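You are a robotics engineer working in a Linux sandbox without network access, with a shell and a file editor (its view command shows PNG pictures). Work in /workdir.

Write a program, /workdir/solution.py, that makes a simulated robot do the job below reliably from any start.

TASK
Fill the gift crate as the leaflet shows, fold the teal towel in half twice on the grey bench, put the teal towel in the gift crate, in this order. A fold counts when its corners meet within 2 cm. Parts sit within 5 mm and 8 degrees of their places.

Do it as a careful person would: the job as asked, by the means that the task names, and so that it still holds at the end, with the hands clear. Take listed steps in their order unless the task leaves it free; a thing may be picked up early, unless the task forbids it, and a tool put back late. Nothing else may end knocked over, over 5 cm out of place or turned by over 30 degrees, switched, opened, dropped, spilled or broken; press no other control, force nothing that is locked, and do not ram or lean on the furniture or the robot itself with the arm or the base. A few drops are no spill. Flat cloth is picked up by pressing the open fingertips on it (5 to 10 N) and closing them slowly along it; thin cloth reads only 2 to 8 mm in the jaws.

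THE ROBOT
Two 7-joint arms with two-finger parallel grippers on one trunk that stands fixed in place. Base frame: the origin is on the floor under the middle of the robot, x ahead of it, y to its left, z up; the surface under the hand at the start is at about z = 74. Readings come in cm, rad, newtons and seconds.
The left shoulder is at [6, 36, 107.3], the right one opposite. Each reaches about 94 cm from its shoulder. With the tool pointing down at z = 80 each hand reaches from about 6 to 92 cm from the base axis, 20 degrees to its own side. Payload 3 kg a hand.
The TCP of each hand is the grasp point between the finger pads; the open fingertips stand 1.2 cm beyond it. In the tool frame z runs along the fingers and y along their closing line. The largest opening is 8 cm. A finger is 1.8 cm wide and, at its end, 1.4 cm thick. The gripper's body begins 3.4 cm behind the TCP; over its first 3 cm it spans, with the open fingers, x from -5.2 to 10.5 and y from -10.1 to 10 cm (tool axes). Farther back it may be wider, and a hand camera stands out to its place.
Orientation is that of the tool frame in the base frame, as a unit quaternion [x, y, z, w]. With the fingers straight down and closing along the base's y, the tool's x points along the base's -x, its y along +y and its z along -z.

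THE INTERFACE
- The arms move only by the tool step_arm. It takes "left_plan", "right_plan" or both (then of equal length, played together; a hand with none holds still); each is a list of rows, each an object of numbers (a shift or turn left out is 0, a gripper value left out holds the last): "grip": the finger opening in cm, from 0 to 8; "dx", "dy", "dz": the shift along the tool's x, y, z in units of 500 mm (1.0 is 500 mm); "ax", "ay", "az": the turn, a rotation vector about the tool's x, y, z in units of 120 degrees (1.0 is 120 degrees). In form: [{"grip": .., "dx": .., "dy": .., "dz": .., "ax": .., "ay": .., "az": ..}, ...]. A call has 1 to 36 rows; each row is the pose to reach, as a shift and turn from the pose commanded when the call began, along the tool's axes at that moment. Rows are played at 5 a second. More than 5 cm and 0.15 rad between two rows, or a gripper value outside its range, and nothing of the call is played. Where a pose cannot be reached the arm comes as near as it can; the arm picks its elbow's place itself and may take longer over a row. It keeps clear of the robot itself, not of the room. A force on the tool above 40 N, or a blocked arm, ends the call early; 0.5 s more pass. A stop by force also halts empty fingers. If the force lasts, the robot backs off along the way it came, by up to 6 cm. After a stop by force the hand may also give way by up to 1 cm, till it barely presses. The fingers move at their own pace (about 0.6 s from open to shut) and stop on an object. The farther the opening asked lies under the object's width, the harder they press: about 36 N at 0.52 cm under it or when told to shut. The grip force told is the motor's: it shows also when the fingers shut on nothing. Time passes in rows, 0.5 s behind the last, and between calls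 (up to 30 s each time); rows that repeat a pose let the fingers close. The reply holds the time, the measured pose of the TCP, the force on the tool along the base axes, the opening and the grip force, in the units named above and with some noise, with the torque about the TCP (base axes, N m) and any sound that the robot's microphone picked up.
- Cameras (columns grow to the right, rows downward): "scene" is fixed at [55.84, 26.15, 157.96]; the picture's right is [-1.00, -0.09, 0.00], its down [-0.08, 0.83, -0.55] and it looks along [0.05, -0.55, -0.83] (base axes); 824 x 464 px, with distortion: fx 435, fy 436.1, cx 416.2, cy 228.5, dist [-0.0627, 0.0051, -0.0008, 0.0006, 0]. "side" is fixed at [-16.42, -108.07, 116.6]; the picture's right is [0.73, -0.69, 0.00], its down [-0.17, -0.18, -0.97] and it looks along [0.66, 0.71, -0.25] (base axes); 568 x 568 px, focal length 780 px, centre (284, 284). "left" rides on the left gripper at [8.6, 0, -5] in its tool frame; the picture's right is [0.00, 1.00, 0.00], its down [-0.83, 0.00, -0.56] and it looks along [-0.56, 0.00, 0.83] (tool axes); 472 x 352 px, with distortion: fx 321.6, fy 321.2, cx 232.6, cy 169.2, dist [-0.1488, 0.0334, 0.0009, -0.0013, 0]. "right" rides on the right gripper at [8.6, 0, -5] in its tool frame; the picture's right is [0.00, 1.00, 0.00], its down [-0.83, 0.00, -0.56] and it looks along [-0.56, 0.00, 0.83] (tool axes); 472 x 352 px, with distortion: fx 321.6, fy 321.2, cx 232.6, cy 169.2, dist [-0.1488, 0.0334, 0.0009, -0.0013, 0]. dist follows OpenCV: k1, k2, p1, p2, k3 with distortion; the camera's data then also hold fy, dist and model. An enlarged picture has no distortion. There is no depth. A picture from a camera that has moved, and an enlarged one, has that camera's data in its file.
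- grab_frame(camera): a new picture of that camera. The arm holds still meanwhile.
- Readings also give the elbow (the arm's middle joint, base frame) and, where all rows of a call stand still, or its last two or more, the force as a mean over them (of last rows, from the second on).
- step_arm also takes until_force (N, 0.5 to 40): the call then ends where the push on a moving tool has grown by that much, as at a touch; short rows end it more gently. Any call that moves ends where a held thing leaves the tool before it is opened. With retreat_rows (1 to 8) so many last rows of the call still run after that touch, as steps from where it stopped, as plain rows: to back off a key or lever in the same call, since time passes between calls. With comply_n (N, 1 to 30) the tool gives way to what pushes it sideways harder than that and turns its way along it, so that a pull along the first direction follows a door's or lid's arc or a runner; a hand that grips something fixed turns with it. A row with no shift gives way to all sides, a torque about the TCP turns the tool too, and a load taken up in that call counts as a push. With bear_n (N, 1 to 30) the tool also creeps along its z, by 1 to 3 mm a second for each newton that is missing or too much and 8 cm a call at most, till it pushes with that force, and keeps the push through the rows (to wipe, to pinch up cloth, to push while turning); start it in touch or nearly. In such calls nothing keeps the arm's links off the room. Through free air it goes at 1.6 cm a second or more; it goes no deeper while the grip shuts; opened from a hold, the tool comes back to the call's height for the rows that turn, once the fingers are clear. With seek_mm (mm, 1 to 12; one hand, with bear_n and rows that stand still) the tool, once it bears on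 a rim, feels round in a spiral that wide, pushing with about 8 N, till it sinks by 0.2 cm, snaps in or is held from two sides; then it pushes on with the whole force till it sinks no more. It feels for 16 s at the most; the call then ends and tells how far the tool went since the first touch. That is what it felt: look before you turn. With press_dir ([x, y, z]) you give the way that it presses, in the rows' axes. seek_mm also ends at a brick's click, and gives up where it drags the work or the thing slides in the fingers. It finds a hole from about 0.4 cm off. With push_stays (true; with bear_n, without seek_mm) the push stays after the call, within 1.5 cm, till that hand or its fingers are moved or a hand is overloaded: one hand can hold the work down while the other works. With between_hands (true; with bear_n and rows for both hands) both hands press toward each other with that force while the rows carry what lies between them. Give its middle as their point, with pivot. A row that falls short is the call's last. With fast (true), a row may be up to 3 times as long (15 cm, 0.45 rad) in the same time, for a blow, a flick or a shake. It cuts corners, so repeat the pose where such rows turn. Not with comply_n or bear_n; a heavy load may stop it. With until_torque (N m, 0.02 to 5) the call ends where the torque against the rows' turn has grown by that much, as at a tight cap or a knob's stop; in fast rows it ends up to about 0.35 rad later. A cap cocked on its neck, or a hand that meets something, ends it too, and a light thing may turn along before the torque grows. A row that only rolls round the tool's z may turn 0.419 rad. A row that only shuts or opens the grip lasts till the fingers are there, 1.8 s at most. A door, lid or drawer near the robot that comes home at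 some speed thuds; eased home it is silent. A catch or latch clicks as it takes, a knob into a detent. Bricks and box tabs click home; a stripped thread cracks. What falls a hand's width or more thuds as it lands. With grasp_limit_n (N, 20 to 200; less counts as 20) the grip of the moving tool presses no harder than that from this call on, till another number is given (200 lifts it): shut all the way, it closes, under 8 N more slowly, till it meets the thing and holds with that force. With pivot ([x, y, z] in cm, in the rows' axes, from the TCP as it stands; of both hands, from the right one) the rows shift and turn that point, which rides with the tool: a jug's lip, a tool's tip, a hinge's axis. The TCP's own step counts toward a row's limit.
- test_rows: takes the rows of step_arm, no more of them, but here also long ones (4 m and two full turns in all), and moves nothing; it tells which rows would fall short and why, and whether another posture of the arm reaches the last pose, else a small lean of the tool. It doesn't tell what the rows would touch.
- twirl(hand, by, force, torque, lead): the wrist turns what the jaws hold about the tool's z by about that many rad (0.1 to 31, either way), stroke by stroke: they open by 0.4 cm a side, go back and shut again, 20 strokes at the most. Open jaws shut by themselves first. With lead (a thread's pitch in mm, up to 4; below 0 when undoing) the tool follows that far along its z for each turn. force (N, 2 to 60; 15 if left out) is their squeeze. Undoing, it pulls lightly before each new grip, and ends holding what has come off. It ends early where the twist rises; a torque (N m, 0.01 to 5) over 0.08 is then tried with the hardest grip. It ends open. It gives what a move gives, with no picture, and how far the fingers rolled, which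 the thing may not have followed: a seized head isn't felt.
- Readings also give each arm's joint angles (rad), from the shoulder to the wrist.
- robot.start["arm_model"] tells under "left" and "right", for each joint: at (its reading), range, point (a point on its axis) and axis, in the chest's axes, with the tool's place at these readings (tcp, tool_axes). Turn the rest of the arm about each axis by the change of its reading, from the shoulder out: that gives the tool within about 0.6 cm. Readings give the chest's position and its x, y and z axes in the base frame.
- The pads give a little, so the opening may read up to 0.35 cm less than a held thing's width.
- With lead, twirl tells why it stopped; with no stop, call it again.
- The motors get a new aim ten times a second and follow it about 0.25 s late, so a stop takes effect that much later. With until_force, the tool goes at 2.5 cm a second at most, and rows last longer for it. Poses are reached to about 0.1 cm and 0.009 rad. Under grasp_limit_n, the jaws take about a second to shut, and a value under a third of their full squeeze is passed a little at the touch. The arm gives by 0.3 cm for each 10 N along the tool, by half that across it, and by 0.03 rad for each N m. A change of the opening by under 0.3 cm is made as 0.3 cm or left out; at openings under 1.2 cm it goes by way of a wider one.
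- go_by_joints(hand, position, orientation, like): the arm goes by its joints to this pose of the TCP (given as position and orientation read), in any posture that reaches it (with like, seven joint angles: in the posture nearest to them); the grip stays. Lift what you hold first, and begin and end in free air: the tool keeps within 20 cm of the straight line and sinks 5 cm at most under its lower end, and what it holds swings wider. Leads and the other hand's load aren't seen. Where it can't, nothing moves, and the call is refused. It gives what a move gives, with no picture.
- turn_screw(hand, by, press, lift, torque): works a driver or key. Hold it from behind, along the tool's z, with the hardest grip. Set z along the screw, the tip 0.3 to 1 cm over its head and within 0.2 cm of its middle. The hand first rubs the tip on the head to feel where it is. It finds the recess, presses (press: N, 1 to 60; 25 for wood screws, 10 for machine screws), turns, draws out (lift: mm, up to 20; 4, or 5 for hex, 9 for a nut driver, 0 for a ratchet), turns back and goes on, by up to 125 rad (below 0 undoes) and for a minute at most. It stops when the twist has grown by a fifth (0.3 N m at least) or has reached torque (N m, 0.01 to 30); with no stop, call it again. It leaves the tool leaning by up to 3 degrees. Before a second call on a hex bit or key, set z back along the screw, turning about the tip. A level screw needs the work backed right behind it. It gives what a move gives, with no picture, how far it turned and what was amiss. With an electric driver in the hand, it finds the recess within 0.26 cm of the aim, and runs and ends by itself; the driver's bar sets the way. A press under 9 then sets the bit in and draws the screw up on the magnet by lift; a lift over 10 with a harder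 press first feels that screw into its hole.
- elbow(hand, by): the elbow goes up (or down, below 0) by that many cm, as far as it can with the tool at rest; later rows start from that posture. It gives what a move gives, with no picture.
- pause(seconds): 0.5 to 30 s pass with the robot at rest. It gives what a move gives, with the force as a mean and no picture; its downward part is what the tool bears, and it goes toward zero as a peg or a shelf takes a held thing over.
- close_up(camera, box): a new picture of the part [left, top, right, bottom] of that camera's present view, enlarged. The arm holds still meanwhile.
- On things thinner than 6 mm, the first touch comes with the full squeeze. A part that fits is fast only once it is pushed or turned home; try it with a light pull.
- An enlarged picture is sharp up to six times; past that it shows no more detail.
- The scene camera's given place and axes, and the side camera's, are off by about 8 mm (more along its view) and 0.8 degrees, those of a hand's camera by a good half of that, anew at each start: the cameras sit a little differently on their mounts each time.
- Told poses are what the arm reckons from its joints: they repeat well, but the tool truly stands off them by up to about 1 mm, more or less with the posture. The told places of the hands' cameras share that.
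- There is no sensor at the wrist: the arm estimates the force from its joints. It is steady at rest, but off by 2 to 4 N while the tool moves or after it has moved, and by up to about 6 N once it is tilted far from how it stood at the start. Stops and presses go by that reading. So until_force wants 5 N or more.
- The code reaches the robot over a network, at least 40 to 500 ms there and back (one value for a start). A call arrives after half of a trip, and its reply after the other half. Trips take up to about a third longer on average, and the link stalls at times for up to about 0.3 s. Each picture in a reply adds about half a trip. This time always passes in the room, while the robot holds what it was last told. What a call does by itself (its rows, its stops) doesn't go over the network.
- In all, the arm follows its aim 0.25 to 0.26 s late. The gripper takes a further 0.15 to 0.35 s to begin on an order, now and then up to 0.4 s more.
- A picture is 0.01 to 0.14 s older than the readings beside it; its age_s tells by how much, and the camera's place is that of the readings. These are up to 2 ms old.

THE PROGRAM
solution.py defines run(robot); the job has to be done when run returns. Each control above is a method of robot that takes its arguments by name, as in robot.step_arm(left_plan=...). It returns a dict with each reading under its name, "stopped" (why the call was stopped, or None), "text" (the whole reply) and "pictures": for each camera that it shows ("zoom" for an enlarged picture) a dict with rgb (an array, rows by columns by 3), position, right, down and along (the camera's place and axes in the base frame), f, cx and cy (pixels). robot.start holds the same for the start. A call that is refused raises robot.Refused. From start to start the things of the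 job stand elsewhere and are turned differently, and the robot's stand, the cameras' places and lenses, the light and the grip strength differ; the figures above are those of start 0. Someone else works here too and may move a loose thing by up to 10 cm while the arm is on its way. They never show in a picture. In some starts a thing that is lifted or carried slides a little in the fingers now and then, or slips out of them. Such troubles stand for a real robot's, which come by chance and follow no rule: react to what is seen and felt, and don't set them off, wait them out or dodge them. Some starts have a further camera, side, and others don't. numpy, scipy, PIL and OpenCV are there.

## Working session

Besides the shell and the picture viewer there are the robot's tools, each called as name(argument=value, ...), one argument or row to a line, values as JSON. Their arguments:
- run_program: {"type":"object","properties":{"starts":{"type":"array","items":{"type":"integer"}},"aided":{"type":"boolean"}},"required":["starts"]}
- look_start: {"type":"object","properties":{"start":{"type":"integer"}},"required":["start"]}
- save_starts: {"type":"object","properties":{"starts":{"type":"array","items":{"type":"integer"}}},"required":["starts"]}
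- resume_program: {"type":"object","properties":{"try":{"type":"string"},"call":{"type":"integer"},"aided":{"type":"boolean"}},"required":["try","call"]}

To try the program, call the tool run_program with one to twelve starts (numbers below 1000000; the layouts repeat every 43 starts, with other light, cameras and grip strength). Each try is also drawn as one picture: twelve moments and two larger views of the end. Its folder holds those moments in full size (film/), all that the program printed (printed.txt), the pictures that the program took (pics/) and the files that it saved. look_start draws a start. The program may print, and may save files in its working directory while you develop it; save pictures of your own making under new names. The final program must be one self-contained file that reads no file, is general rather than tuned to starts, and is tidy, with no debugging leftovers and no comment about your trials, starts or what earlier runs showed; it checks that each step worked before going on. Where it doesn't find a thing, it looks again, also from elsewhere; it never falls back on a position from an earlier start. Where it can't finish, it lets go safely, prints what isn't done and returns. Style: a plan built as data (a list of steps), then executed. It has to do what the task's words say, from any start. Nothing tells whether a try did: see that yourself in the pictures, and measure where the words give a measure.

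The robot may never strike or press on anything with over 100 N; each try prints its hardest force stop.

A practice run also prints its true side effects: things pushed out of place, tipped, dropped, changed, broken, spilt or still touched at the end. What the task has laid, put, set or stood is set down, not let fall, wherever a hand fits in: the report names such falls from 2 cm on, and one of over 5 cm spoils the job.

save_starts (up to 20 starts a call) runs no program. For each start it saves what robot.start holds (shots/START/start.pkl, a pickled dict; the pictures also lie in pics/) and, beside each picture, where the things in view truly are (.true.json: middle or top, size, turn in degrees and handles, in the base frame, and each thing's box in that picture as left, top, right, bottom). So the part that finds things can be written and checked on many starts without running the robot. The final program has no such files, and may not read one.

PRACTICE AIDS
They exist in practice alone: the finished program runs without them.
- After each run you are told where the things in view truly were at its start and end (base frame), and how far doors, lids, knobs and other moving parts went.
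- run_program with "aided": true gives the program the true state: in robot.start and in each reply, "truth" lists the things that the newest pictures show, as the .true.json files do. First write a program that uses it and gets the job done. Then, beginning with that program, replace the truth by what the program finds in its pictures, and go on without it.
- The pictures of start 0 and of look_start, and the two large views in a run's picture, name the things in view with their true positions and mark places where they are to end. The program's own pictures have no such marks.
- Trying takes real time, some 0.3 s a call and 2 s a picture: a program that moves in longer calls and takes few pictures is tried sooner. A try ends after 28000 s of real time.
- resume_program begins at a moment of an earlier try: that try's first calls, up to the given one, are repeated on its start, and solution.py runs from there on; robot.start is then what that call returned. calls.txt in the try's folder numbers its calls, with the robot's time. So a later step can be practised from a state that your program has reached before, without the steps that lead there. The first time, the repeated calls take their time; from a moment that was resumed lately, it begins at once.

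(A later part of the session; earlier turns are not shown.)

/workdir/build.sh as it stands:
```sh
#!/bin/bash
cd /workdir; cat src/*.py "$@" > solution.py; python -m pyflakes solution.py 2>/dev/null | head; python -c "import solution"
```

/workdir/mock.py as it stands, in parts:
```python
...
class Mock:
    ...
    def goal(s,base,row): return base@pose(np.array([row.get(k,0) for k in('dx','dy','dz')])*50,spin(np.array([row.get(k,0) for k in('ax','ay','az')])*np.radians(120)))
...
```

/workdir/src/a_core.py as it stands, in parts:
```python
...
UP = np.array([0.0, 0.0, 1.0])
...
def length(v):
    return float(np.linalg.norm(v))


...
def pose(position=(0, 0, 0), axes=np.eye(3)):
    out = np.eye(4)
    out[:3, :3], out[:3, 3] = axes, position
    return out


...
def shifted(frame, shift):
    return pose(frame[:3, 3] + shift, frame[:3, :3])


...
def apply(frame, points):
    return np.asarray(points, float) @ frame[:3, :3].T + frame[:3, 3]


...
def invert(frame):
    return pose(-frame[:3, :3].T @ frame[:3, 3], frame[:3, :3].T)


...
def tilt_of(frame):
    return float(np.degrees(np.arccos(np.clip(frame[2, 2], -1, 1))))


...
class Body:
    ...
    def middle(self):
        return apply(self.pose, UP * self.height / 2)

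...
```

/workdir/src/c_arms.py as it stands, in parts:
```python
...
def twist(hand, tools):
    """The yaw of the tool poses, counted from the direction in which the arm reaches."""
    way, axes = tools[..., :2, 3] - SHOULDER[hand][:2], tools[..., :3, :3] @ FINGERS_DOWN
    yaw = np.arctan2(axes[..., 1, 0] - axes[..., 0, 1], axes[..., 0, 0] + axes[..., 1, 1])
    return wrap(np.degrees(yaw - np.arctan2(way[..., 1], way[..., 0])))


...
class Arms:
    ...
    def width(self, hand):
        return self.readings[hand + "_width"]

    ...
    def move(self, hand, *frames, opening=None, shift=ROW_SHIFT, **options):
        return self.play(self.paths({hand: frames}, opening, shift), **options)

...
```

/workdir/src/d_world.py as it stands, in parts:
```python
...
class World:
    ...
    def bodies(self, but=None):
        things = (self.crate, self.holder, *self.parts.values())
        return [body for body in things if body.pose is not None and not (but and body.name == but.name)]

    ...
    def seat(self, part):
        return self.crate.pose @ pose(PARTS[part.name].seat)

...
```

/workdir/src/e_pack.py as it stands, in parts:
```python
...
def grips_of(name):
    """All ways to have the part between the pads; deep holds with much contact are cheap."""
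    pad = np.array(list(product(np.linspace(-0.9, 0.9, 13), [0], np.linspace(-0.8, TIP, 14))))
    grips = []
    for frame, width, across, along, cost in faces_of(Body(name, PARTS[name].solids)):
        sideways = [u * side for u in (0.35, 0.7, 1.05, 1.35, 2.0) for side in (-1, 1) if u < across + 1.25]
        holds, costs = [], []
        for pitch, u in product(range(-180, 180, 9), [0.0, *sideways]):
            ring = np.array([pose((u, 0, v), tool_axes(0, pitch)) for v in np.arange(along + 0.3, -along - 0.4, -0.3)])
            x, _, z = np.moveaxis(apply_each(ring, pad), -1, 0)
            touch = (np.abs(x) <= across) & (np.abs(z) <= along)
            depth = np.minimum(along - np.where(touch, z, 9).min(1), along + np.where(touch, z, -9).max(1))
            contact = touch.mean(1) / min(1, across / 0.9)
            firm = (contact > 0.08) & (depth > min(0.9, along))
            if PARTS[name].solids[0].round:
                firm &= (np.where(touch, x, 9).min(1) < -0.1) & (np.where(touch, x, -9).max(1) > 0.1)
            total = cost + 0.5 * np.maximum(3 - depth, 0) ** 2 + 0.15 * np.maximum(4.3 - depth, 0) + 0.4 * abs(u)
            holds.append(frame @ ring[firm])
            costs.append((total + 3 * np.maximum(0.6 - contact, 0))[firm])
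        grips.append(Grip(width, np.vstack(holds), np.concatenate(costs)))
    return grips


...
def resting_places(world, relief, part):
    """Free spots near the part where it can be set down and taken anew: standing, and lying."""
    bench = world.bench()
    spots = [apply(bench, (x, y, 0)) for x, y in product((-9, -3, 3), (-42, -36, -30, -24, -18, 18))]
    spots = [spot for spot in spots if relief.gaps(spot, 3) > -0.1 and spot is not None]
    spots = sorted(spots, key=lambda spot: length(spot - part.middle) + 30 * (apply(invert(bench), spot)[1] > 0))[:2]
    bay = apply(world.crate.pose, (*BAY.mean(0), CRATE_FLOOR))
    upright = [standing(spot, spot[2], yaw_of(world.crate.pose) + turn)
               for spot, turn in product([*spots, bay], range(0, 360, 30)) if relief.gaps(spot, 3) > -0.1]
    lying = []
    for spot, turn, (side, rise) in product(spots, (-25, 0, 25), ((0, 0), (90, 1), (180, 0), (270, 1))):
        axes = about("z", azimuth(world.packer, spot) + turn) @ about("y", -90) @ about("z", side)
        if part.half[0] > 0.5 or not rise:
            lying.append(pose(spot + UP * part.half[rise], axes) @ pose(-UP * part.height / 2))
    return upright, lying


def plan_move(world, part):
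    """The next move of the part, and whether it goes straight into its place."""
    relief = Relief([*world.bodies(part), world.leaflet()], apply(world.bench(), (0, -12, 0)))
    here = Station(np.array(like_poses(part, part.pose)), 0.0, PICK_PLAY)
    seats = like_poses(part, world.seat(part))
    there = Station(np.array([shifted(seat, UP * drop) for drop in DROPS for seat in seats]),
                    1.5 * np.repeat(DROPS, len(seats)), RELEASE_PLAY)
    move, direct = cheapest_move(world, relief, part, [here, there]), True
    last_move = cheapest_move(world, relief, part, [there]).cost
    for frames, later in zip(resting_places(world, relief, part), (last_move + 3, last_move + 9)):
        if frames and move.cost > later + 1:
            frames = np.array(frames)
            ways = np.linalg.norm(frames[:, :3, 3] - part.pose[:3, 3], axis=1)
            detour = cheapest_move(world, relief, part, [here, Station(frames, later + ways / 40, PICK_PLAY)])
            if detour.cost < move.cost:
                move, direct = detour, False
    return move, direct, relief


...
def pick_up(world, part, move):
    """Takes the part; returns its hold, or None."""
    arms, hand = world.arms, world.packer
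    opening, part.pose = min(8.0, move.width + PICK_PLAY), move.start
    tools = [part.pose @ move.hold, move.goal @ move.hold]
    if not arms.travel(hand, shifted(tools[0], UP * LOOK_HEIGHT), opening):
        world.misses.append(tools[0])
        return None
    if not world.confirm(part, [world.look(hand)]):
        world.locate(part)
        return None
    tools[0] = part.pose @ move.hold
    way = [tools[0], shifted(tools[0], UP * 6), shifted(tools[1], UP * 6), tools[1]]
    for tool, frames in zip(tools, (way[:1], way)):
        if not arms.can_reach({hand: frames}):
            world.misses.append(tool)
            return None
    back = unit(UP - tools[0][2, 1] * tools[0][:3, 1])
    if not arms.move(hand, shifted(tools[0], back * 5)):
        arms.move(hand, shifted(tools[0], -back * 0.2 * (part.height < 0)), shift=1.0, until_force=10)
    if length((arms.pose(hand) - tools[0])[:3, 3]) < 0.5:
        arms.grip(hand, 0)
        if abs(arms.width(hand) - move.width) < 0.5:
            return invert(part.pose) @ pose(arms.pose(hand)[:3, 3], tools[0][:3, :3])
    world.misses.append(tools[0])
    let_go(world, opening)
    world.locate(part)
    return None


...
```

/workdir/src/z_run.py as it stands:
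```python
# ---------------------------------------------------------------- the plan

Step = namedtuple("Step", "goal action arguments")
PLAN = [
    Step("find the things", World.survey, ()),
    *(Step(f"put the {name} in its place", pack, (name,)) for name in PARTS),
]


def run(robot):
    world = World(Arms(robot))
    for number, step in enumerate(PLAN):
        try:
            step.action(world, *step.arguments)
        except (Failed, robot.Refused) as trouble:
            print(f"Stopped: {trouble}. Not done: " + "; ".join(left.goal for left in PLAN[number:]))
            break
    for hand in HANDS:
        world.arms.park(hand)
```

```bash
        return {}
    def go_by_joints(s,**k): raise s.Refused('no')
    def pause(s,seconds): return s.reply()
    def step_arm(s,**k):
        for h in HANDS:
            base=s.P[h]; rows=k.get(h+'_plan',[]); assert len(rows)<=36
            for row in rows:
                g=s.goal(base,row); d=invert(s.P[h])@g; s.t+=.2
                assert length(d[:3,3])<5 and length(spin_vector(d[:3,:3]))<.15,(length(d[:3,3]),length(spin_vector(d[:3,:3])))
                if spare_reach(h,g)<0: return s.reply(None,'out of reach')
                s.P[h]=g
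                if 'grip' in row:
                    w=row['grip']
                    if s.held and s.held[0]==h:
                        if w>s.W[h]: s.release()
                        else: w=s.W[h]
                    elif w<.1:
                        for n in PARTS:
                            b=s.B[n]; y=np.arange(-4,4,.02); m=max((b.distance(apply(g,np.c_[y*0+x,y,y*0+z]))<0).sum() for x in(-.8,0,.8) for z in(-.5,.3,1.15))*.02
                            if m and b.distance(g[:3,3])<1.6: s.held=(h,b,invert(g)@b.pose); w=m; s.t0=s.t
                    s.W[h]=w
                pts=apply(g,hand_skin(round(s.W[h],1)))
                for b in s.B.values():
                    if b.distance(g[:3,3])<15 and not(s.held and b is s.held[1]) and b.distance(pts).min()<-.1: print('   HIT hand',b.name,round(b.distance(pts).min(),2))
                if s.held and s.held[0]==h:
                    b=s.held[1]; b.pose=g@s.held[2]
                    if s.falls.get(b.name) and s.t-s.t0>2: s.fall(b); s.W[h]=0; return s.reply('the held thing left the tool')
                    if k.get('until_force'):
                        c=s.B['gift crate']; seat=c.pose@pose(PARTS[b.name].seat); low=apply(b.pose,skin_of(b.name)[0])[:,2].min()
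                        floor=seat[2,3] if length((seat-b.pose)[:2,3])<.5 else 74.6 if c.distance(np.append(b.pose[:2,3],74.3))<0 else 74
                        if low<floor: s.P[h]=shifted(g,UP*(floor-low)); b.pose=s.P[h]@s.held[2]; return s.reply('force')
        s.t+=.6; return s.reply()
    def fall(s,b):
        s.held=None; x,y,z,yaw,tilt,roll=s.falls.pop(b.name); R=about('z',yaw)@about('y',tilt)@about('z',roll)
        b.pose=pose(apply(s.B['gift crate'].pose,(x,y,0)),R)@pose(-UP*b.height/2); b.pose[2,3]+=74+z-apply(b.pose,skin_of(b.name)[0])[:,2].min(); print('   FALL',b.name)
    def release(s):
        b=s.held[1]; s.held=None; seat=s.B['gift crate'].pose@pose(PARTS[b.name].seat); e=invert(seat)@b.pose
        print('   release',b.name,e[:3,3].round(2),'tilt %.1f'%tilt_of(e),'t %.0f'%s.t)
        if length(e[:2,3])<.5: b.pose=standing(seat[:3,3],seat[2,3],yaw_of(b.pose))
    def grab_frame(s,camera):
        g=s.P[camera]; R=g[:3,:3]; p={k:s.pic0[k] for k in('f','fy','cx','cy','dist')}
        p.update(position=apply(g,LENS),right=R[:,1],down=R@unit([-.83,0,-.56]),along=R@unit([-.56,0,.83]),rgb=np.full((352,472,3),128,np.uint8))
        v=View(p,Camera(),g,s.W[camera]); px=np.stack(np.meshgrid(np.arange(472),np.arange(352)),-1).reshape(-1,2); rays=v.rays(px); B=list(s.B.values())
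        d,c,o=cast(B+[make_hand(s.W[camera],g,.01)],v.position,rays); im=np.zeros((len(c),3))
        for n in np.unique(c): im[c==n]=COL[n]
        X=v.position+rays*d[:,None]
        for i,b in enumerate(B):
            m=np.flatnonzero(o==i); L=apply(invert(b.pose),X[m])
            if not len(m): continue
            im[m]*=(.8+.2*(b.distance(X[m]+UP*.05)>.03))[:,None]
            for r in b.rims:
                q=np.abs(L-r.centre); ins=((np.hypot(q[:,0],q[:,1])<r.half[0]) if r.round else (q[:,:2]<r.half[:2]).all(1))&(q[:,2]<.3); im[m[ins]]*=.7
            if b.name in SEAM: im[m[L[:,2]>b.height-SEAM[b.name]]]+=12
            elif b.name in PARTS and not b.round: im[m[(L[:,2]>b.height*.55)&(L[:,2]<b.height*.9)&(np.sin(L[:,1]*9)>.5)&(abs(L[:,1])<2.2)]]*=.4
        p['rgb']=np.clip(cv2.GaussianBlur(im.reshape(352,472,3),(0,0),.6)+s.rng.normal(size=(352,472,3))*2,0,255).astype(np.uint8); s.pics.append(p['rgb'])
        r=s.reply(); r['pictures']={camera:p}; del r['time']; return r
if __name__=='__main__':
    np.set_printoptions(suppress=True,precision=2,linewidth=170)
    m=Mock(int(sys.argv[1]),eval(sys.argv[2]) if len(sys.argv)>2 else {}); t0=time.time()
    old=S.plan_move
    def pm(w,p):
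        t=time.time(); r=old(w,p); mv=r[0]
        if mv.hold is not None:
            f=lambda F:'tw%d l%d'%(twist(w.packer,F@mv.hold),np.degrees(np.arccos(-(F@mv.hold)[2,2])))
            print(p.name[:8],'c%.1f w%.1f'%(mv.cost,mv.width),'tcp',(mv.hold[:3,3]-UP*p.height),f(mv.start),f(mv.goal),'direct' if r[1] else 'REST','dz%.1f'%(mv.goal[2,3]-w.seat(p)[2,3]),'%.1fs'%(time.time()-t))
        return r
    S.plan_move=pm
    try: S.run(m)
    finally: print('calls',m.calls,'pics',len(m.pics),'%.0fs'%(time.time()-t0)); cv2.imwrite('v/m.png',np.hstack(m.pics[-3:])[...,::-1])
E
./build.sh; cat tr.py; python mock.py 3 2>&1 | tail -30
```

```text
import json,pickle,numpy as np
def load(s):
    d=pickle.load(open(f'/workdir/shots/{s}/start.pkl','rb'))
    T={}
    for c in d['pictures']:
        for t in json.load(open(f'/workdir/shots/{s}/pics/000_{c}.true.json'))['things']:
            T[t['name']+('_top' if 'top' in t else '')]=t
    return d,T
gift car c0.2 w6.0 tcp [ 0.35  0.   -3.  ] tw7 l0 tw-6 l0 direct dz0.0 1.6s
gift car c0.5 w6.0 tcp [ 0.   0.  -3.3] tw7 l17 tw-6 l17 direct dz0.0 0.5s
   release gift card [-0.01  0.    0.  ] tilt 0.0 t 49
hand cre c4.6 w4.4 tcp [-0.7  0.   0. ] tw45 l0 tw0 l0 direct dz1.2 11.6s
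   release hand cream jar [0.06 0.03 1.34] tilt 0.4 t 74
lotion b c1.9 w3.2 tcp [ 0.  0. -3.] tw-23 l17 tw24 l18 direct dz0.0 1.8s
   release lotion bottle [0.02 0.04 0.  ] tilt 0.1 t 89
body was c1.9 w3.2 tcp [ 0.  0. -3.] tw7 l8 tw-70 l9 direct dz0.0 1.8s
   release body wash bottle [ 0.   -0.02  0.  ] tilt 0.0 t 104
shampoo  c1.4 w3.2 tcp [ 0.  0. -3.] tw6 l0 tw76 l0 direct dz0.0 1.6s
   release shampoo bottle [-0.01  0.07  0.01] tilt 0.7 t 122
nail bru c2.8 w2.0 tcp [ 0.   0.7 -0.3] tw-74 l8 tw-90 l8 direct dz0.0 3.2s
   release nail brush carton [-0.02  0.02  0.  ] tilt 0.1 t 140
lip balm c0.2 w1.9 tcp [ 0.   0.  -1.8] tw2 l0 tw5 l0 direct dz0.0 1.8s
   release lip balm [ 0.02 -0.01  0.  ] tilt 0.2 t 164
scent ro c0.7 w1.9 tcp [ 0.   0.  -2.1] tw5 l0 tw53 l0 direct dz0.0 1.8s
   release scent roller [0.01 0.02 0.  ] tilt 0.2 t 179
soap car c2.6 w2.2 tcp [ 0.   0.  -0.6] tw-80 l0 tw75 l0 direct dz0.4 4.5s
   release soap carton [-0.01 -0.02  0.42] tilt 0.0 t 200
calls 168 pics 49 55s
```

```bash
cd /workdir && python - <<'E'
s=open('src/e_pack.py').read()
s=s.replace('''                firm &= (np.where(touch, x, 9).min(1) < -0.1) & (np.where(touch, x, -9).max(1) > 0.1)
''','''                beside = np.abs(z) <= along
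                firm &= (np.where(beside, x, 9).min(1) < -0.5) & (np.where(beside, x, -9).max(1) > 0.5)
''')
s=s.replace("arms.move(hand, shifted(tools[0], -back * 0.2 * (part.height < 0)), shift=1.0, until_force=10)","arms.move(hand, tools[0], shift=1.0, until_force=10)")
s=s.replace(" > -0.1 and spot is not None]"," > -0.1]")
open('src/e_pack.py','w').write(s)
s=open('mock.py').read()
s=s.replace("for x in(-.8,0,.8) for z in(-.5,.3,1.15))","for x in np.arange(-.88,.9,.22) for z in(-.5,.3,1.18))")
open('mock.py','w').write(s)
E
./build.sh
(python mock.py 3 "{'hand cream jar':(-5,0,.6,30,90,0),'lotion bottle':(0,-14,0,0,90,0),'nail brush carton':(5,-35,0,70,90,0),'scent roller':(-6,3,.6,0,90,0)}" > v/m1.txt 2>&1 & python mock.py 17 "{'gift card':(14,-34,0,10,90,0),'shampoo bottle':(0,-34,0,100,90,0),'lip balm':(5,-35,0,170,90,0),'soap carton':(-6,3,.6,20,180,0)}" > v/m2.txt 2>&1; wait); cat v/m1.txt v/m2.txt | uniq | cut -c1-150 | tail -90
```

```text
gift car c0.2 w6.0 tcp [ 0.35  0.   -3.  ] tw7 l0 tw-6 l0 direct dz0.0 2.4s
   release gift card [-0.   -0.01  0.  ] tilt 0.0 t 33
hand cre c4.8 w4.4 tcp [0.35 0.   0.  ] tw0 l0 tw14 l0 direct dz1.2 9.3s
   FALL hand cream jar
hand cre c15.1 w4.4 tcp [ 0.   -0.26 -2.2 ] tw-72 l1 tw65 l0 REST dz1.2 6.5s
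   release hand cream jar [-21.03 -30.07   1.19] tilt 89.0 t 85
hand cre c13.6 w4.4 tcp [ 0.   0.  -2.1] tw-25 l0 tw0 l0 REST dz1.2 5.9s
   release hand cream jar [-20.39 -29.57   1.2 ] tilt 89.5 t 100
hand cre c10.7 w4.4 tcp [0.7 0.  0.3] tw-4 l38 tw-75 l53 direct dz1.2 5.3s
   release hand cream jar [-0.05  0.09  0.96] tilt 1.0 t 118
lotion b c1.9 w3.2 tcp [ 0.  0. -3.] tw-23 l17 tw24 l18 direct dz0.0 1.6s
   FALL lotion bottle
Stopped: the lotion bottle cannot be taken where it lies. Not done: put the lotion bottle in its place; put the body wash bottle in its place; put the
calls 122 pics 38 64s
gift car c3.2 w6.0 tcp [0. 0. 0.] tw2 l27 tw-8 l27 direct dz0.0 3.1s
   FALL gift card
Stopped: the gift card cannot be taken where it lies. Not done: put the gift card in its place; put the hand cream jar in its place; put the lotion bo
calls 41 pics 16 23s
```

```bash
cd /workdir && sed -i 's/(last_move + 3, last_move + 9)/(last_move + 1.5, last_move + 7)/' src/e_pack.py && cat > dev/hook.py <<'E'


# ---- dev hook
import pickle,time,traceback
np.set_printoptions(suppress=True,precision=2,linewidth=170)
NAMES={'gift card':'gift card','hand cream jar':'hand cream jar','lotion bottle':'small lotion bottle','body wash bottle':'small body wash bottle','shampoo bottle':'small shampoo bottle','nail brush carton':'nail brush carton','scent roller':'scent roller','lip balm':'lip balm','soap carton':'guest soap carton','gift crate':'gift crate','holder':'toiletries holder'}
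TR=[];LOG=[];TRUTH={};CTX={'t':0,'n':0,'tag':[]}
def say(*a): TR.append('%d|%.0f '%(CTX['n'],CTX['t'])+' '.join(str(x) for x in a))
def _wrap(owner,name,after=None,tag=True):
    g=globals(); old=getattr(owner,name) if owner else g[name]
    def new(*a,**k):
        if tag: CTX['tag'].append(name)
        try: r=old(*a,**k)
        finally:
            if tag: CTX['tag'].pop()
        if after: after(r,*a,**k)
        return r
    if owner: setattr(owner,name,new)
    else: g[name]=new
def _call(r,s,control,**k):
    CTX['n']+=1; CTX['t']=r.get('time',CTX['t'])
    for t in r.get('truth') or []:
        if 'top' not in t: TRUTH[t['name']]=t
    if r.get('stopped') and 'as much' not in r['stopped']: say('  STOP',CTX['tag'][-1:],r['stopped'][:60])
    if 'out of reach' in r.get('text',''): say('  SHORT',CTX['tag'][-1:])
    if 'seek_mm' in k: say('  SEEK',(r['stopped'] or '')[:80])
_wrap(Arms,'call',_call,False)
def _look(v,w,h): CTX['w']=w; LOG.append(dict(cam=h,tag='/'.join(CTX['tag']),pic=v.picture,T=dict(TRUTH),tool=v.tool,w=w.arms.width(h),t=CTX['t'],n=CTX['n'],mount=v.camera.mount.copy(),poses={b.name:b.pose.copy() for b in w.bodies()}))
_wrap(World,'look',_look,False)
def err(b):
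    t=TRUTH.get(NAMES[b.name])
    return 'err %s tilt %.0f/%.0f'%(b.middle-t['centre'],tilt_of(b.pose),t['tilt']) if t and b.pose is not None else 'tilt %.0f'%tilt_of(b.pose) if b.pose is not None else None
def _plan(r,w,p):
    mv=r[0]
    if mv.hold is not None:
        f=lambda F:'tw%d l%d'%(twist(w.packer,F@mv.hold),np.degrees(np.arccos(min(1,-(F@mv.hold)[2,2]))))
        say(p.name[:9],'c%.1f w%.1f'%(mv.cost,mv.width),mv.hold[:3,3]-UP*p.height,f(mv.start),f(mv.goal),'direct' if r[1] else 'REST','dz%.1f'%(mv.goal[2,3]-w.seat(p)[2,3]))
_wrap(None,'plan_move',_plan)
_wrap(World,'locate',lambda r,w,p:say('  LOCATED',p.name[:9],'crate xy',apply(invert(w.crate.pose),p.middle),'axis',p.pose[:3,2]@w.crate.pose[:3,:3],err(p),'packed'*(p.name in w.packed),'LOG',len(LOG)))
_wrap(World,'relocate_crate',lambda r,w,h:say('  RELOCATED crate'))
_wrap(World,'confirm',lambda r,w,p,v:r or say('  unconfirmed',CTX['tag'][-1:],p.name[:9],err(p),'LOG',len(LOG)),False)
_wrap(World,'take_stock',lambda r,w:say('stock',w.packer,'worst',max((length(b.middle[:2]-TRUTH[NAMES[b.name]]['centre'][:2]),b.name) for b in w.bodies()) if TRUTH else ''))
_wrap(None,'measure_hold',lambda r,w,p,h,v:(length((r-h)[:3,3])>.4 or abs(r-h)[:3,:3].max()>.04) and say('  hold changed',(r-h)[:3,3],'%.0f deg'%(abs(r-h)[:3,:3].max()*57),err(p)))
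_wrap(None,'bring',lambda r,w,rl,p,mv,h,d:r or say('  LOST',p.name[:9],w.arms.width(w.packer)))
_wrap(None,'pick_up',lambda r,w,p,mv:r is None and say('  not picked'))
#EXTRA
_run=run
def run(robot):
    for t in robot.start.get('truth') or []:
        if 'top' not in t: TRUTH[t['name']]=t
    try: _run(robot)
    except Exception: say(traceback.format_exc()); print(traceback.format_exc()[-300:])
    finally:
        say('end'); open('trace.txt','w').write('\n'.join(TR)+'\n'); pickle.dump(LOG,open('log.pkl','wb'))
E
cat > tr.sh <<'E'
#!/bin/bash
# tr.sh RUN [grep pattern]: odd lines of the traces
for d in /workdir/runs/$1*; do echo "== $(basename $d) $(tail -1 $d/trace.txt)"; grep -E "${2:-^[0-9|]+   |REST|Error}" $d/trace.txt | cut -c1-170; done
E
chmod +x tr.sh; ./build.sh dev/hook.py; python mock.py 11 "{'lotion bottle':(0,-34,0,0,90,0)}" | tail -3; grep -v direct trace.txt; rm log.pkl trace.txt
```

```text
soap car c2.5 w2.2 tcp [ 0.   0.  -0.3] tw-86 l0 tw68 l0 direct dz0.0 4.5s
   release soap carton [-0.02  0.01  0.  ] tilt 0.1 t 213
calls 170 pics 49 48s
19|20 stock right worst 
29|33   STOP ['bring'] force
38|43   LOCATED gift card crate xy [16.6  0.   7.3] axis [-0.  0.  1.] tilt 0 packed LOG 15
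58|67   STOP ['bring'] the held thing left the tool
58|67   LOST lotion bo 0
72|87   LOCATED lotion bo crate xy [  0.05 -33.82   1.92] axis [ 0.99 -0.05 -0.09] tilt 95  LOG 25
82|101   STOP ['bring'] force
95|116   STOP ['bring'] force
108|133   STOP ['bring'] force
121|151   STOP ['bring'] force
130|165   LOCATED nail brus crate xy [ 6.47 -7.1   3.6 ] axis [0. 0. 1.] tilt 0 packed LOG 40
140|178   STOP ['bring'] force
153|193   STOP ['bring'] force
166|213   STOP ['bring'] force
170|219 end
```

run_program(
  starts=[100,101,102,103,104,105,36,11],
  aided=true,
)

```text
start 100: the program ran to its end; ended at 269 s after 172 calls; force stops 0; side effects: none; picture: runs/029_start100/film.png
truly, at the start (base frame, cm): gift crate middle [55.7, -24.9, 76.5], turned -89.0 degrees; small shampoo bottle middle [57.9, -47.7, 78.8], turned -90.0 degrees; small body wash bottle middle [63.6, -44.5, 78.8], turned -90.0 degrees; small lotion bottle middle [57.9, -41.3, 78.8], turned -90.0 degrees; hand cream jar middle [41.2, -41.8, 76.6], turned -90.0 degrees; guest soap carton middle [52.2, -44.5, 77.5], turned -90.0 degrees; lip balm middle [51.5, -51.4, 77.3], turned 20.0 degrees; scent roller middle [47.0, -40.3, 78.4], turned -90.0 degrees; nail brush carton middle [45.1, -52.5, 76.6], turned 14.0 degrees; gift card middle [68.9, -44.5, 78.9], turned -90.0 degrees; teal towel middle [53.1, 4.5, 76.2], its own corners [[48.6, -1.0, 76.1], [50.1, 7.2, 74.2], [47.0, 2.6, 74.4], [66.6, -0.5, 74.3]], 24% lying open; grey bench top [73.5, -38.5, 74.0], turned -90.0 degrees; gift crate top [49.2, -25.0, 74.6], turned -89.0 degrees; toiletries holder middle [54.1, -44.5, 75.7], turned -90.0 degrees
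truly, at the end (base frame, cm): gift crate middle [55.7, -24.8, 76.5], turned -89.0 degrees; small shampoo bottle middle [68.1, -16.6, 79.4], turned 8.0 degrees; small body wash bottle middle [68.2, -21.4, 79.4], turned -134.0 degrees; small lotion bottle middle [68.1, -26.4, 79.4], turned -32.0 degrees; hand cream jar middle [68.3, -32.0, 77.2], turned -49.0 degrees; guest soap carton middle [62.0, -17.7, 78.1], turned -89.0 degrees; lip balm middle [62.1, -23.0, 78.3], turned 93.0 degrees; scent roller middle [62.2, -26.7, 79.0], turned -23.0 degrees; nail brush carton middle [62.2, -31.9, 77.6], turned 91.0 degrees; gift card middle [72.2, -24.6, 81.3], turned -89.0 degrees; teal towel middle [53.1, 4.5, 76.2], its own corners [[48.6, -1.0, 76.1], [50.1, 7.2, 74.2], [47.0, 2.6, 74.4], [66.6, -0.5, 74.3]], 24% lying open; grey bench top [73.5, -38.5, 74.0], turned -90.0 degrees; gift crate top [49.2, -25.0, 74.6], turned -89.0 degrees; toiletries holder middle [54.1, -44.5, 75.7], turned -90.0 degrees

start 101: the program ran to its end; ended at 265 s after 167 calls; force stops 0; side effects: none; picture: runs/029_start101/film.png
truly, at the start (base frame, cm): gift crate middle [71.0, -23.8, 76.5], turned -90.0 degrees; small shampoo bottle middle [72.9, -47.7, 78.8], turned -90.0 degrees; small body wash bottle middle [78.6, -44.5, 78.8], turned -90.0 degrees; small lotion bottle middle [72.9, -41.3, 78.8], turned -90.0 degrees; hand cream jar middle [56.2, -41.8, 76.6], turned -90.0 degrees; guest soap carton middle [67.2, -44.5, 77.5], turned -90.0 degrees; lip balm middle [56.2, -48.5, 77.7], turned -90.0 degrees; scent roller middle [62.0, -40.3, 78.4], turned -90.0 degrees; nail brush carton middle [62.0, -47.0, 77.0], turned -90.0 degrees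; gift card middle [83.9, -44.5, 78.9], turned -90.0 degrees; teal towel middle [68.9, 0.6, 76.1], its own corners [[62.8, -3.7, 75.6], [66.9, 3.6, 74.2], [61.4, 4.5, 74.7], [81.4, -7.1, 74.5]], 23% lying open; gift crate top [64.5, -23.7, 74.6], turned -90.0 degrees
truly, at the end (base frame, cm): gift crate middle [71.0, -23.8, 76.5], turned -90.0 degrees; small shampoo bottle middle [83.6, -15.7, 79.4], turned -132.0 degrees; small body wash bottle middle [83.6, -20.6, 79.4], turned -150.0 degrees; small lotion bottle middle [83.6, -25.5, 79.4], turned -23.0 degrees; hand cream jar middle [83.6, -31.2, 77.2], turned -100.0 degrees; guest soap carton middle [77.5, -16.9, 78.1], turned 90.0 degrees; lip balm middle [77.6, -22.1, 78.3], turned -56.0 degrees; scent roller middle [77.5, -25.7, 79.0], turned -52.0 degrees; nail brush carton middle [77.6, -30.9, 77.6], turned -90.0 degrees; gift card middle [87.6, -23.9, 81.3], turned -90.0 degrees; teal towel middle [68.9, 0.6, 76.1], its own corners [[62.8, -3.7, 75.6], [66.9, 3.6, 74.2], [61.4, 4.5, 74.7], [81.4, -7.1, 74.5]], 23% lying open; grey bench top [88.5, -38.5, 74.0], turned -90.0 degrees; gift crate top [64.5, -23.7, 74.6], turned -90.0 degrees

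start 102: the program ran to its end; ended at 288 s after 178 calls; force stops 0; side effects: none; picture: runs/029_start102/film.png
truly, at the start (base frame, cm): gift crate middle [65.9, -20.1, 76.5], turned -87.0 degrees; small shampoo bottle middle [67.9, -42.7, 78.8], turned -90.0 degrees; small body wash bottle middle [73.6, -39.5, 78.8], turned -90.0 degrees; small lotion bottle middle [67.9, -36.3, 78.8], turned -90.0 degrees; hand cream jar middle [51.2, -36.8, 76.6], turned -90.0 degrees; guest soap carton middle [62.2, -39.5, 77.5], turned -90.0 degrees; lip balm middle [56.8, -48.4, 77.3], turned -16.0 degrees; scent roller middle [57.0, -35.3, 78.4], turned -90.0 degrees; nail brush carton middle [48.4, -48.3, 76.6], turned -130.0 degrees; gift card middle [78.9, -39.5, 78.9], turned -90.0 degrees; teal towel middle [62.7, 11.0, 76.1], its own corners [[57.3, 5.9, 75.5], [59.5, 13.7, 74.2], [56.2, 8.7, 74.3], [77.0, 6.5, 74.4]], 23% lying open; grey bench top [83.5, -33.5, 74.0], turned -90.0 degrees; gift crate top [59.4, -20.4, 74.6], turned -87.0 degrees; toiletries holder middle [64.0, -39.5, 75.7], turned -90.0 degrees
truly, at the end (base frame, cm): gift crate middle [65.7, -20.1, 76.5], turned -86.0 degrees; small shampoo bottle middle [77.7, -11.2, 79.4], turned 13.0 degrees; small body wash bottle middle [78.0, -16.2, 79.4], turned -149.0 degrees; small lotion bottle middle [78.3, -20.9, 79.4], turned -27.0 degrees; hand cream jar middle [78.6, -26.6, 77.2], turned -118.0 degrees; guest soap carton middle [71.7, -12.7, 78.1], turned -87.0 degrees; lip balm middle [72.0, -18.1, 78.3], turned 10.0 degrees; scent roller middle [72.3, -21.5, 79.0], turned -53.0 degrees; nail brush carton middle [72.6, -26.7, 77.6], turned -86.0 degrees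; gift card middle [82.3, -19.0, 81.3], turned -87.0 degrees; teal towel middle [62.7, 11.0, 76.1], its own corners [[57.3, 5.9, 75.5], [59.5, 13.7, 74.2], [56.2, 8.7, 74.3], [77.0, 6.5, 74.4]], 23% lying open; grey bench top [83.5, -33.5, 74.0], turned -90.0 degrees; gift crate top [59.2, -20.5, 74.6], turned -86.0 degrees

start 103: the program ran to its end; ended at 334 s after 171 calls; force stops 0; side effects: none; picture: runs/029_start103/film.png
truly, at the start (base frame, cm): gift crate middle [74.8, -19.1, 76.5], turned -87.0 degrees; small shampoo bottle middle [77.9, -42.7, 78.8], turned -90.0 degrees; small body wash bottle middle [83.6, -39.5, 78.8], turned -90.0 degrees; small lotion bottle middle [77.9, -36.3, 78.8], turned -90.0 degrees; hand cream jar middle [61.2, -36.8, 76.6], turned -90.0 degrees; guest soap carton middle [72.2, -39.5, 77.5], turned -90.0 degrees; lip balm middle [65.3, -47.8, 77.3], turned 84.0 degrees; scent roller middle [67.0, -35.3, 78.4], turned -90.0 degrees; nail brush carton middle [60.0, -48.1, 76.6], turned -160.0 degrees; gift card middle [88.9, -39.5, 78.9], turned -90.0 degrees; teal towel middle [75.3, 7.6, 76.2], its own corners [[68.3, 5.6, 76.4], [74.4, 11.8, 74.2], [67.7, 9.8, 74.3], [85.5, -2.9, 74.3]], 24% lying open; grey bench top [93.5, -33.5, 74.0], turned -90.0 degrees; gift crate top [68.4, -19.5, 74.6], turned -87.0 degrees; toiletries holder middle [74.0, -39.5, 75.7], turned -90.0 degrees
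truly, at the end (base frame, cm): gift crate middle [75.0, -18.9, 76.5], turned -87.0 degrees; small shampoo bottle middle [86.9, -10.1, 79.4], turned -109.0 degrees; small body wash bottle middle [87.3, -15.0, 79.4], turned -31.0 degrees; small lotion bottle middle [87.6, -19.8, 79.4], turned -16.0 degrees; hand cream jar middle [87.9, -25.6, 77.2], turned -79.0 degrees; guest soap carton middle [81.0, -11.5, 78.1], turned -87.0 degrees; lip balm middle [81.4, -16.8, 78.3], turned 115.0 degrees; scent roller middle [81.6, -20.3, 79.0], turned -27.0 degrees; nail brush carton middle [81.9, -25.7, 77.6], turned -86.0 degrees; gift card middle [91.6, -17.9, 81.3], turned -87.0 degrees; teal towel middle [75.3, 7.6, 76.2], its own corners [[68.3, 5.6, 76.4], [74.4, 11.8, 74.2], [67.7, 9.8, 74.3], [85.5, -2.9, 74.3]], 24% lying open; grey bench top [93.5, -33.5, 74.0], turned -90.0 degrees; gift crate top [68.5, -19.3, 74.6], turned -87.0 degrees

start 104: the program ran to its end; ended at 291 s after 179 calls; force stops 0; side effects: none; picture: runs/029_start104/film.png
truly, at the start (base frame, cm): gift crate middle [59.3, -19.9, 76.5], turned -88.0 degrees; small shampoo bottle middle [62.9, -42.7, 78.8], turned -90.0 degrees; small body wash bottle middle [68.6, -39.5, 78.8], turned -90.0 degrees; small lotion bottle middle [75.8, -47.5, 78.4], turned -56.0 degrees; hand cream jar middle [46.2, -36.8, 76.6], turned -90.0 degrees; guest soap carton middle [57.2, -39.5, 77.5], turned -90.0 degrees; lip balm middle [44.0, -51.4, 77.3], turned 8.0 degrees; scent roller middle [52.0, -35.3, 78.4], turned -90.0 degrees; nail brush carton middle [52.0, -42.0, 77.0], turned -90.0 degrees; gift card middle [73.9, -39.5, 78.9], turned -90.0 degrees; teal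 towel middle [62.4, 16.8, 76.4], its own corners [[56.6, 12.6, 75.8], [60.6, 19.7, 74.3], [55.7, 22.8, 76.8], [74.5, 9.0, 74.5]], 23% lying open; grey bench top [78.5, -33.5, 74.0], turned -90.0 degrees; gift crate top [52.8, -20.2, 74.6], turned -88.0 degrees; toiletries holder middle [59.0, -39.5, 75.7], turned -90.0 degrees
truly, at the end (base frame, cm): gift crate middle [59.3, -19.9, 76.5], turned -88.0 degrees; small shampoo bottle middle [71.6, -11.5, 79.4], turned 14.0 degrees; small body wash bottle middle [71.8, -16.3, 79.4], turned -144.0 degrees; small lotion bottle middle [71.9, -21.1, 79.4], turned -30.0 degrees; hand cream jar middle [72.1, -26.8, 77.2], turned -79.0 degrees; guest soap carton middle [65.5, -12.7, 78.1], turned -88.0 degrees; lip balm middle [65.7, -18.0, 78.3], turned 49.0 degrees; scent roller middle [65.8, -21.7, 79.0], turned -11.0 degrees; nail brush carton middle [66.1, -26.8, 77.6], turned -88.0 degrees; gift card middle [75.9, -19.4, 81.3], turned -88.0 degrees; teal towel middle [62.4, 16.8, 76.4], its own corners [[56.6, 12.6, 75.8], [60.6, 19.7, 74.3], [55.7, 22.8, 76.8], [74.5, 9.0, 74.5]], 23% lying open; gift crate top [52.8, -20.1, 74.6], turned -88.0 degrees; toiletries holder middle [59.0, -39.5, 75.7], turned -90.0 degrees

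start 105: the program ran to its end; ended at 291 s after 174 calls; force stops 0; side effects: none; picture: runs/029_start105/film.png
truly, at the start (base frame, cm): gift crate middle [59.3, -14.5, 76.5], turned -90.0 degrees; small shampoo bottle middle [62.9, -37.7, 78.8], turned -90.0 degrees; small body wash bottle middle [68.6, -34.5, 78.8], turned -90.0 degrees; small lotion bottle middle [62.9, -31.3, 78.8], turned -90.0 degrees; hand cream jar middle [46.2, -31.8, 76.6], turned -90.0 degrees; guest soap carton middle [57.2, -34.5, 77.5], turned -90.0 degrees; lip balm middle [46.2, -38.5, 77.7], turned -90.0 degrees; scent roller middle [52.0, -30.3, 78.4], turned -90.0 degrees; nail brush carton middle [52.0, -37.0, 77.0], turned -90.0 degrees; gift card middle [73.9, -34.5, 78.9], turned -90.0 degrees; teal towel middle [61.1, 20.4, 76.3], its own corners [[54.8, 17.4, 75.5], [59.4, 23.7, 74.2], [54.7, 24.6, 76.1], [72.5, 12.5, 74.3]], 22% lying open; grey bench top [78.5, -28.5, 74.0], turned -90.0 degrees; gift crate top [52.8, -14.5, 74.6], turned -90.0 degrees; toiletries holder middle [59.1, -34.5, 75.7], turned -90.0 degrees
truly, at the end (base frame, cm): gift crate middle [59.1, -14.6, 76.5], turned -90.0 degrees; small shampoo bottle middle [71.7, -6.6, 79.4], turned -1.0 degrees; small body wash bottle middle [71.7, -11.4, 79.4], turned -153.0 degrees; small lotion bottle middle [71.6, -16.3, 79.4], turned -31.0 degrees; hand cream jar middle [71.6, -22.0, 77.2], turned -101.0 degrees; guest soap carton middle [65.5, -7.7, 78.1], turned -90.0 degrees; lip balm middle [65.7, -12.9, 78.3], turned -102.0 degrees; scent roller middle [65.6, -16.5, 79.0], turned 5.0 degrees; nail brush carton middle [65.5, -21.8, 77.6], turned -90.0 degrees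; gift card middle [75.7, -14.6, 81.3], turned -90.0 degrees; teal towel middle [61.1, 20.4, 76.3], its own corners [[54.8, 17.4, 75.5], [59.4, 23.7, 74.2], [54.7, 24.6, 76.1], [72.5, 12.5, 74.3]], 22% lying open; grey bench top [78.5, -28.5, 74.0], turned -90.0 degrees; gift crate top [52.6, -14.6, 74.6], turned -90.0 degrees; toiletries holder middle [59.0, -34.5, 75.7], turned -90.0 degrees

start 36: the program ran to its end; ended at 312 s after 165 calls; force stops 0; side effects: none; picture: runs/029_start36/film.png
truly, at the start (base frame, cm): gift crate middle [60.7, -24.1, 76.5], turned -86.0 degrees; small shampoo bottle middle [62.9, -47.7, 78.8], turned -90.0 degrees; small body wash bottle middle [68.6, -44.5, 78.8], turned -90.0 degrees; small lotion bottle middle [62.9, -41.3, 78.8], turned -90.0 degrees; hand cream jar middle [46.2, -41.8, 76.6], turned -90.0 degrees; guest soap carton middle [57.2, -44.5, 77.5], turned -90.0 degrees; lip balm middle [41.2, -48.5, 77.3], turned 83.0 degrees; scent roller middle [52.0, -40.3, 78.4], turned -90.0 degrees; nail brush carton middle [47.6, -51.7, 76.6], turned 173.0 degrees; gift card middle [73.9, -44.5, 78.9], turned -90.0 degrees; teal towel middle [64.5, 3.7, 76.3], its own corners [[58.9, -5.4, 75.2], [62.1, 7.9, 74.3], [57.6, 5.1, 74.3], [75.2, -4.9, 74.3]], 24% lying open; grey bench top [78.5, -38.5, 74.0], turned -90.0 degrees; gift crate top [54.2, -24.5, 74.6], turned -86.0 degrees; toiletries holder middle [59.0, -44.5, 75.7], turned -90.0 degrees
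truly, at the end (base frame, cm): gift crate middle [60.6, -24.0, 76.5], turned -86.0 degrees; small shampoo bottle middle [72.4, -14.9, 79.4], turned 20.0 degrees; small body wash bottle middle [72.9, -19.9, 79.4], turned -141.0 degrees; small lotion bottle middle [73.2, -24.8, 79.4], turned -69.0 degrees; hand cream jar middle [73.7, -30.4, 77.2], turned -115.0 degrees; guest soap carton middle [66.5, -16.5, 78.1], turned -86.0 degrees; lip balm middle [66.9, -21.8, 78.3], turned 120.0 degrees; scent roller middle [67.2, -25.4, 79.0], turned -15.0 degrees; nail brush carton middle [67.7, -30.7, 77.6], turned -86.0 degrees; gift card middle [77.1, -22.7, 81.3], turned -86.0 degrees; teal towel middle [64.5, 3.7, 76.3], its own corners [[58.9, -5.4, 75.2], [62.1, 7.9, 74.3], [57.6, 5.1, 74.3], [75.2, -4.9, 74.3]], 24% lying open; grey bench top [78.5, -38.5, 74.0], turned -90.0 degrees; gift crate top [54.2, -24.5, 74.6], turned -86.0 degrees; toiletries holder middle [59.0, -44.5, 75.7], turned -90.0 degrees

start 11: the program ran to its end; ended at 338 s after 186 calls; force stops 1, the hardest at 40 N; side effects: none; picture: runs/029_start11/film.png
truly, at the start (base frame, cm): gift crate middle [60.1, -19.5, 76.5], turned -90.0 degrees; small shampoo bottle middle [62.9, -42.7, 78.8], turned -90.0 degrees; small body wash bottle middle [68.6, -39.5, 78.8], turned -90.0 degrees; small lotion bottle middle [62.9, -36.3, 78.8], turned -90.0 degrees; hand cream jar middle [40.1, -37.6, 76.2], turned -62.0 degrees; guest soap carton middle [57.2, -39.5, 77.5], turned -90.0 degrees; lip balm middle [52.0, -41.2, 77.7], turned 98.0 degrees; scent roller middle [52.0, -35.3, 78.4], turned -90.0 degrees; nail brush carton middle [46.3, -47.9, 76.6],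 turned -13.0 degrees; gift card middle [73.9, -39.5, 78.9], turned -90.0 degrees; teal towel middle [59.9, 5.2, 76.1], its own corners [[54.9, -0.2, 75.9], [56.9, 8.3, 74.2], [52.3, 4.7, 74.3], [72.3, -1.6, 74.4]], 24% lying open; grey bench top [78.5, -33.5, 74.0], turned -90.0 degrees; gift crate top [53.6, -19.5, 74.6], turned -90.0 degrees; toiletries holder middle [59.1, -39.5, 75.7], turned -90.0 degrees
truly, at the end (base frame, cm): gift crate middle [61.9, -17.5, 76.5], turned -95.0 degrees; small shampoo bottle middle [75.1, -10.4, 79.4], turned 4.0 degrees; small body wash bottle middle [74.7, -15.3, 79.4], turned -154.0 degrees; small lotion bottle middle [74.3, -20.2, 79.4], turned -34.0 degrees; hand cream jar middle [73.6, -25.9, 77.2], turned -49.0 degrees; guest soap carton middle [69.0, -11.1, 78.1], turned 85.0 degrees; lip balm middle [68.5, -16.3, 78.3], turned 142.0 degrees; scent roller middle [68.2, -20.0, 79.0], turned -36.0 degrees; nail brush carton middle [67.8, -25.1, 77.6], turned 85.0 degrees; gift card middle [78.4, -18.9, 81.3], turned -95.0 degrees; teal towel middle [59.9, 5.2, 76.1], its own corners [[54.9, -0.2, 75.9], [56.9, 8.3, 74.2], [52.3, 4.7, 74.3], [72.3, -1.6, 74.4]], 24% lying open; grey bench top [78.5, -33.5, 74.0], turned -90.0 degrees; gift crate top [55.4, -16.9, 74.6], turned -95.0 degrees; toiletries holder middle [59.1, -39.5, 75.7], turned -90.0 degrees
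```

```bash
cd /workdir && git add -A src dev *.py *.sh >/dev/null; git commit -qm "pack v1"; ./tr.sh 029
```

```text
== 029_start100 152|268 end
5|6   STOP [] stopped in row 5 (left hand): the arm was blocked; the comma
103|178   LOCATED nail brus crate xy [ 6.47 -7.1   3.6 ] axis [-0.  0.  1.] err [-0.    0.13 -0.  ] tilt 0/0 packed LOG 30
131|232   not picked
150|263   LOCATED soap cart crate xy [6.47 7.   4.1 ] axis [-0. -0.  1.] err [ 0.04 -0.02  0.  ] tilt 0/0 packed LOG 43
151|265   STOP [] stopped in row 2 (left hand): the arm was blocked; the comma
== 029_start101 149|264 end
103|175   LOCATED nail brus crate xy [ 6.47 -7.1   3.6 ] axis [ 0. -0.  1.] err [ 0.01 -0.02  0.  ] tilt 0/0 packed LOG 30
148|260   LOCATED soap cart crate xy [6.47 7.   4.1 ] axis [ 0. -0.  1.] err [0.14 0.11 0.  ] tilt 0/0 packed LOG 42
== 029_start102 158|288 end
38|54   LOCATED gift card crate xy [16.6 -0.   7.3] axis [ 0. -0.  1.] err [-0.19  0.04 -0.  ] tilt 0/0 packed LOG 15
98|164   hold changed [ 0.29 -0.23  0.18] 1 deg err [-0.28  0.1  -0.17] tilt 1/0
109|182   LOCATED nail brus crate xy [ 6.47 -7.1   3.6 ] axis [0. 0. 1.] err [-0.17  0.13 -0.  ] tilt 0/0 packed LOG 33
137|235   not picked
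148|270   SEEK 
157|282   LOCATED soap cart crate xy [6.47 7.   4.1 ] axis [0. 0. 1.] err [-0.35  0.06 -0.  ] tilt 0/0 packed LOG 46
== 029_start103 151|333 end
38|72   LOCATED gift card crate xy [16.6  0.   7.3] axis [0. 0. 1.] err [0.04 0.21 0.  ] tilt 0/0 packed LOG 15
131|287   not picked
150|327   LOCATED soap cart crate xy [6.47 7.   4.1 ] axis [0. 0. 1.] err [0.05 0.21 0.  ] tilt 0/0 packed LOG 43
== 029_start104 159|291 end
38|57   LOCATED gift card crate xy [16.6  0.   7.3] axis [-0.  0.  1.] err [-0.07  0.01  0.  ] tilt 0/3 packed LOG 15
110|195   LOCATED nail brus crate xy [ 6.47 -7.1   3.6 ] axis [0. 0. 1.] err [-0.01  0.    0.  ] tilt 0/0 packed LOG 33
138|253   not picked
158|286   LOCATED soap cart crate xy [6.47 7.   4.1 ] axis [-0.  0.  1.] err [ 0.1  -0.06  0.  ] tilt 0/0 packed LOG 46
== 029_start105 156|291 end
38|60   LOCATED gift card crate xy [16.6  0.   7.3] axis [-0.  0.  1.] err [-0.04  0.03 -0.  ] tilt 0/0 packed LOG 15
109|198   LOCATED nail brus crate xy [ 6.47 -7.1   3.6 ] axis [-0.  0.  1.] err [-0.07  0.13 -0.  ] tilt 0/0 packed LOG 33
117|216   hold changed [ 0.07  0.   -0.42] 0 deg err [ 0.25  0.14 -0.26] tilt 0/3
120|225   STOP ['bring'] stopped in row 3 (right hand): it sank and bears again, or i
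120|225   SEEK stopped in row 3 (right hand): it sank and bears again, or is held from two side
155|287   LOCATED soap cart crate xy [6.47 7.   4.1 ] axis [-0.  0.  1.] err [-0.04  0.03 -0.  ] tilt 0/0 packed LOG 45
== 029_start11 168|338 end
82|142   STOP ['bring'] stopped in row 3 (right hand): it sank and bears again, or i
82|142   SEEK stopped in row 3 (right hand): it sank and bears again, or is held from two side
88|159   STOP ['bring'] stopped in row 3 (right hand): it sank and bears again, or i
88|159   SEEK stopped in row 3 (right hand): it sank and bears again, or is held from two side
92|163   STOP ['bring'] stopped in row 2 (right hand): the force on the tool passed 
93|180   STOP ['bring'] stopped in row 3 (right hand): it sank and bears again, or i
93|180   SEEK stopped in row 3 (right hand): it sank and bears again, or is held from two side
99|198   STOP ['bring'] stopped in row 3 (right hand): it sank and bears again, or i
99|198   SEEK stopped in row 3 (right hand): it sank and bears again, or is held from two side
102|201   unconfirmed [] shampoo b err [-0.9  -0.27  0.  ] tilt 0/0 LOG 27
108|212   LOCATED shampoo b crate xy [12.48  8.1   5.4 ] axis [0. 0. 1.] err [-0.03 -0.06  0.  ] tilt 0/0 packed LOG 30
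129|253   hold changed [-0.09  0.02 -0.43] 1 deg err [0.2  0.06 0.13] tilt 1/5
132|273   SEEK 
167|333   LOCATED soap cart crate xy [6.47 7.   4.1 ] axis [0. 0. 1.] err [-0.07 -0.09  0.  ] tilt 0/0 packed LOG 45
== 029_start36 145|312 end
125|268   not picked
144|306   LOCATED soap cart crate xy [6.47 7.   4.1 ] axis [0. 0. 1.] err [-0.02 -0.1   0.  ] tilt 0/0 packed LOG 40bash: git: command not found
bash: git: command not found
```

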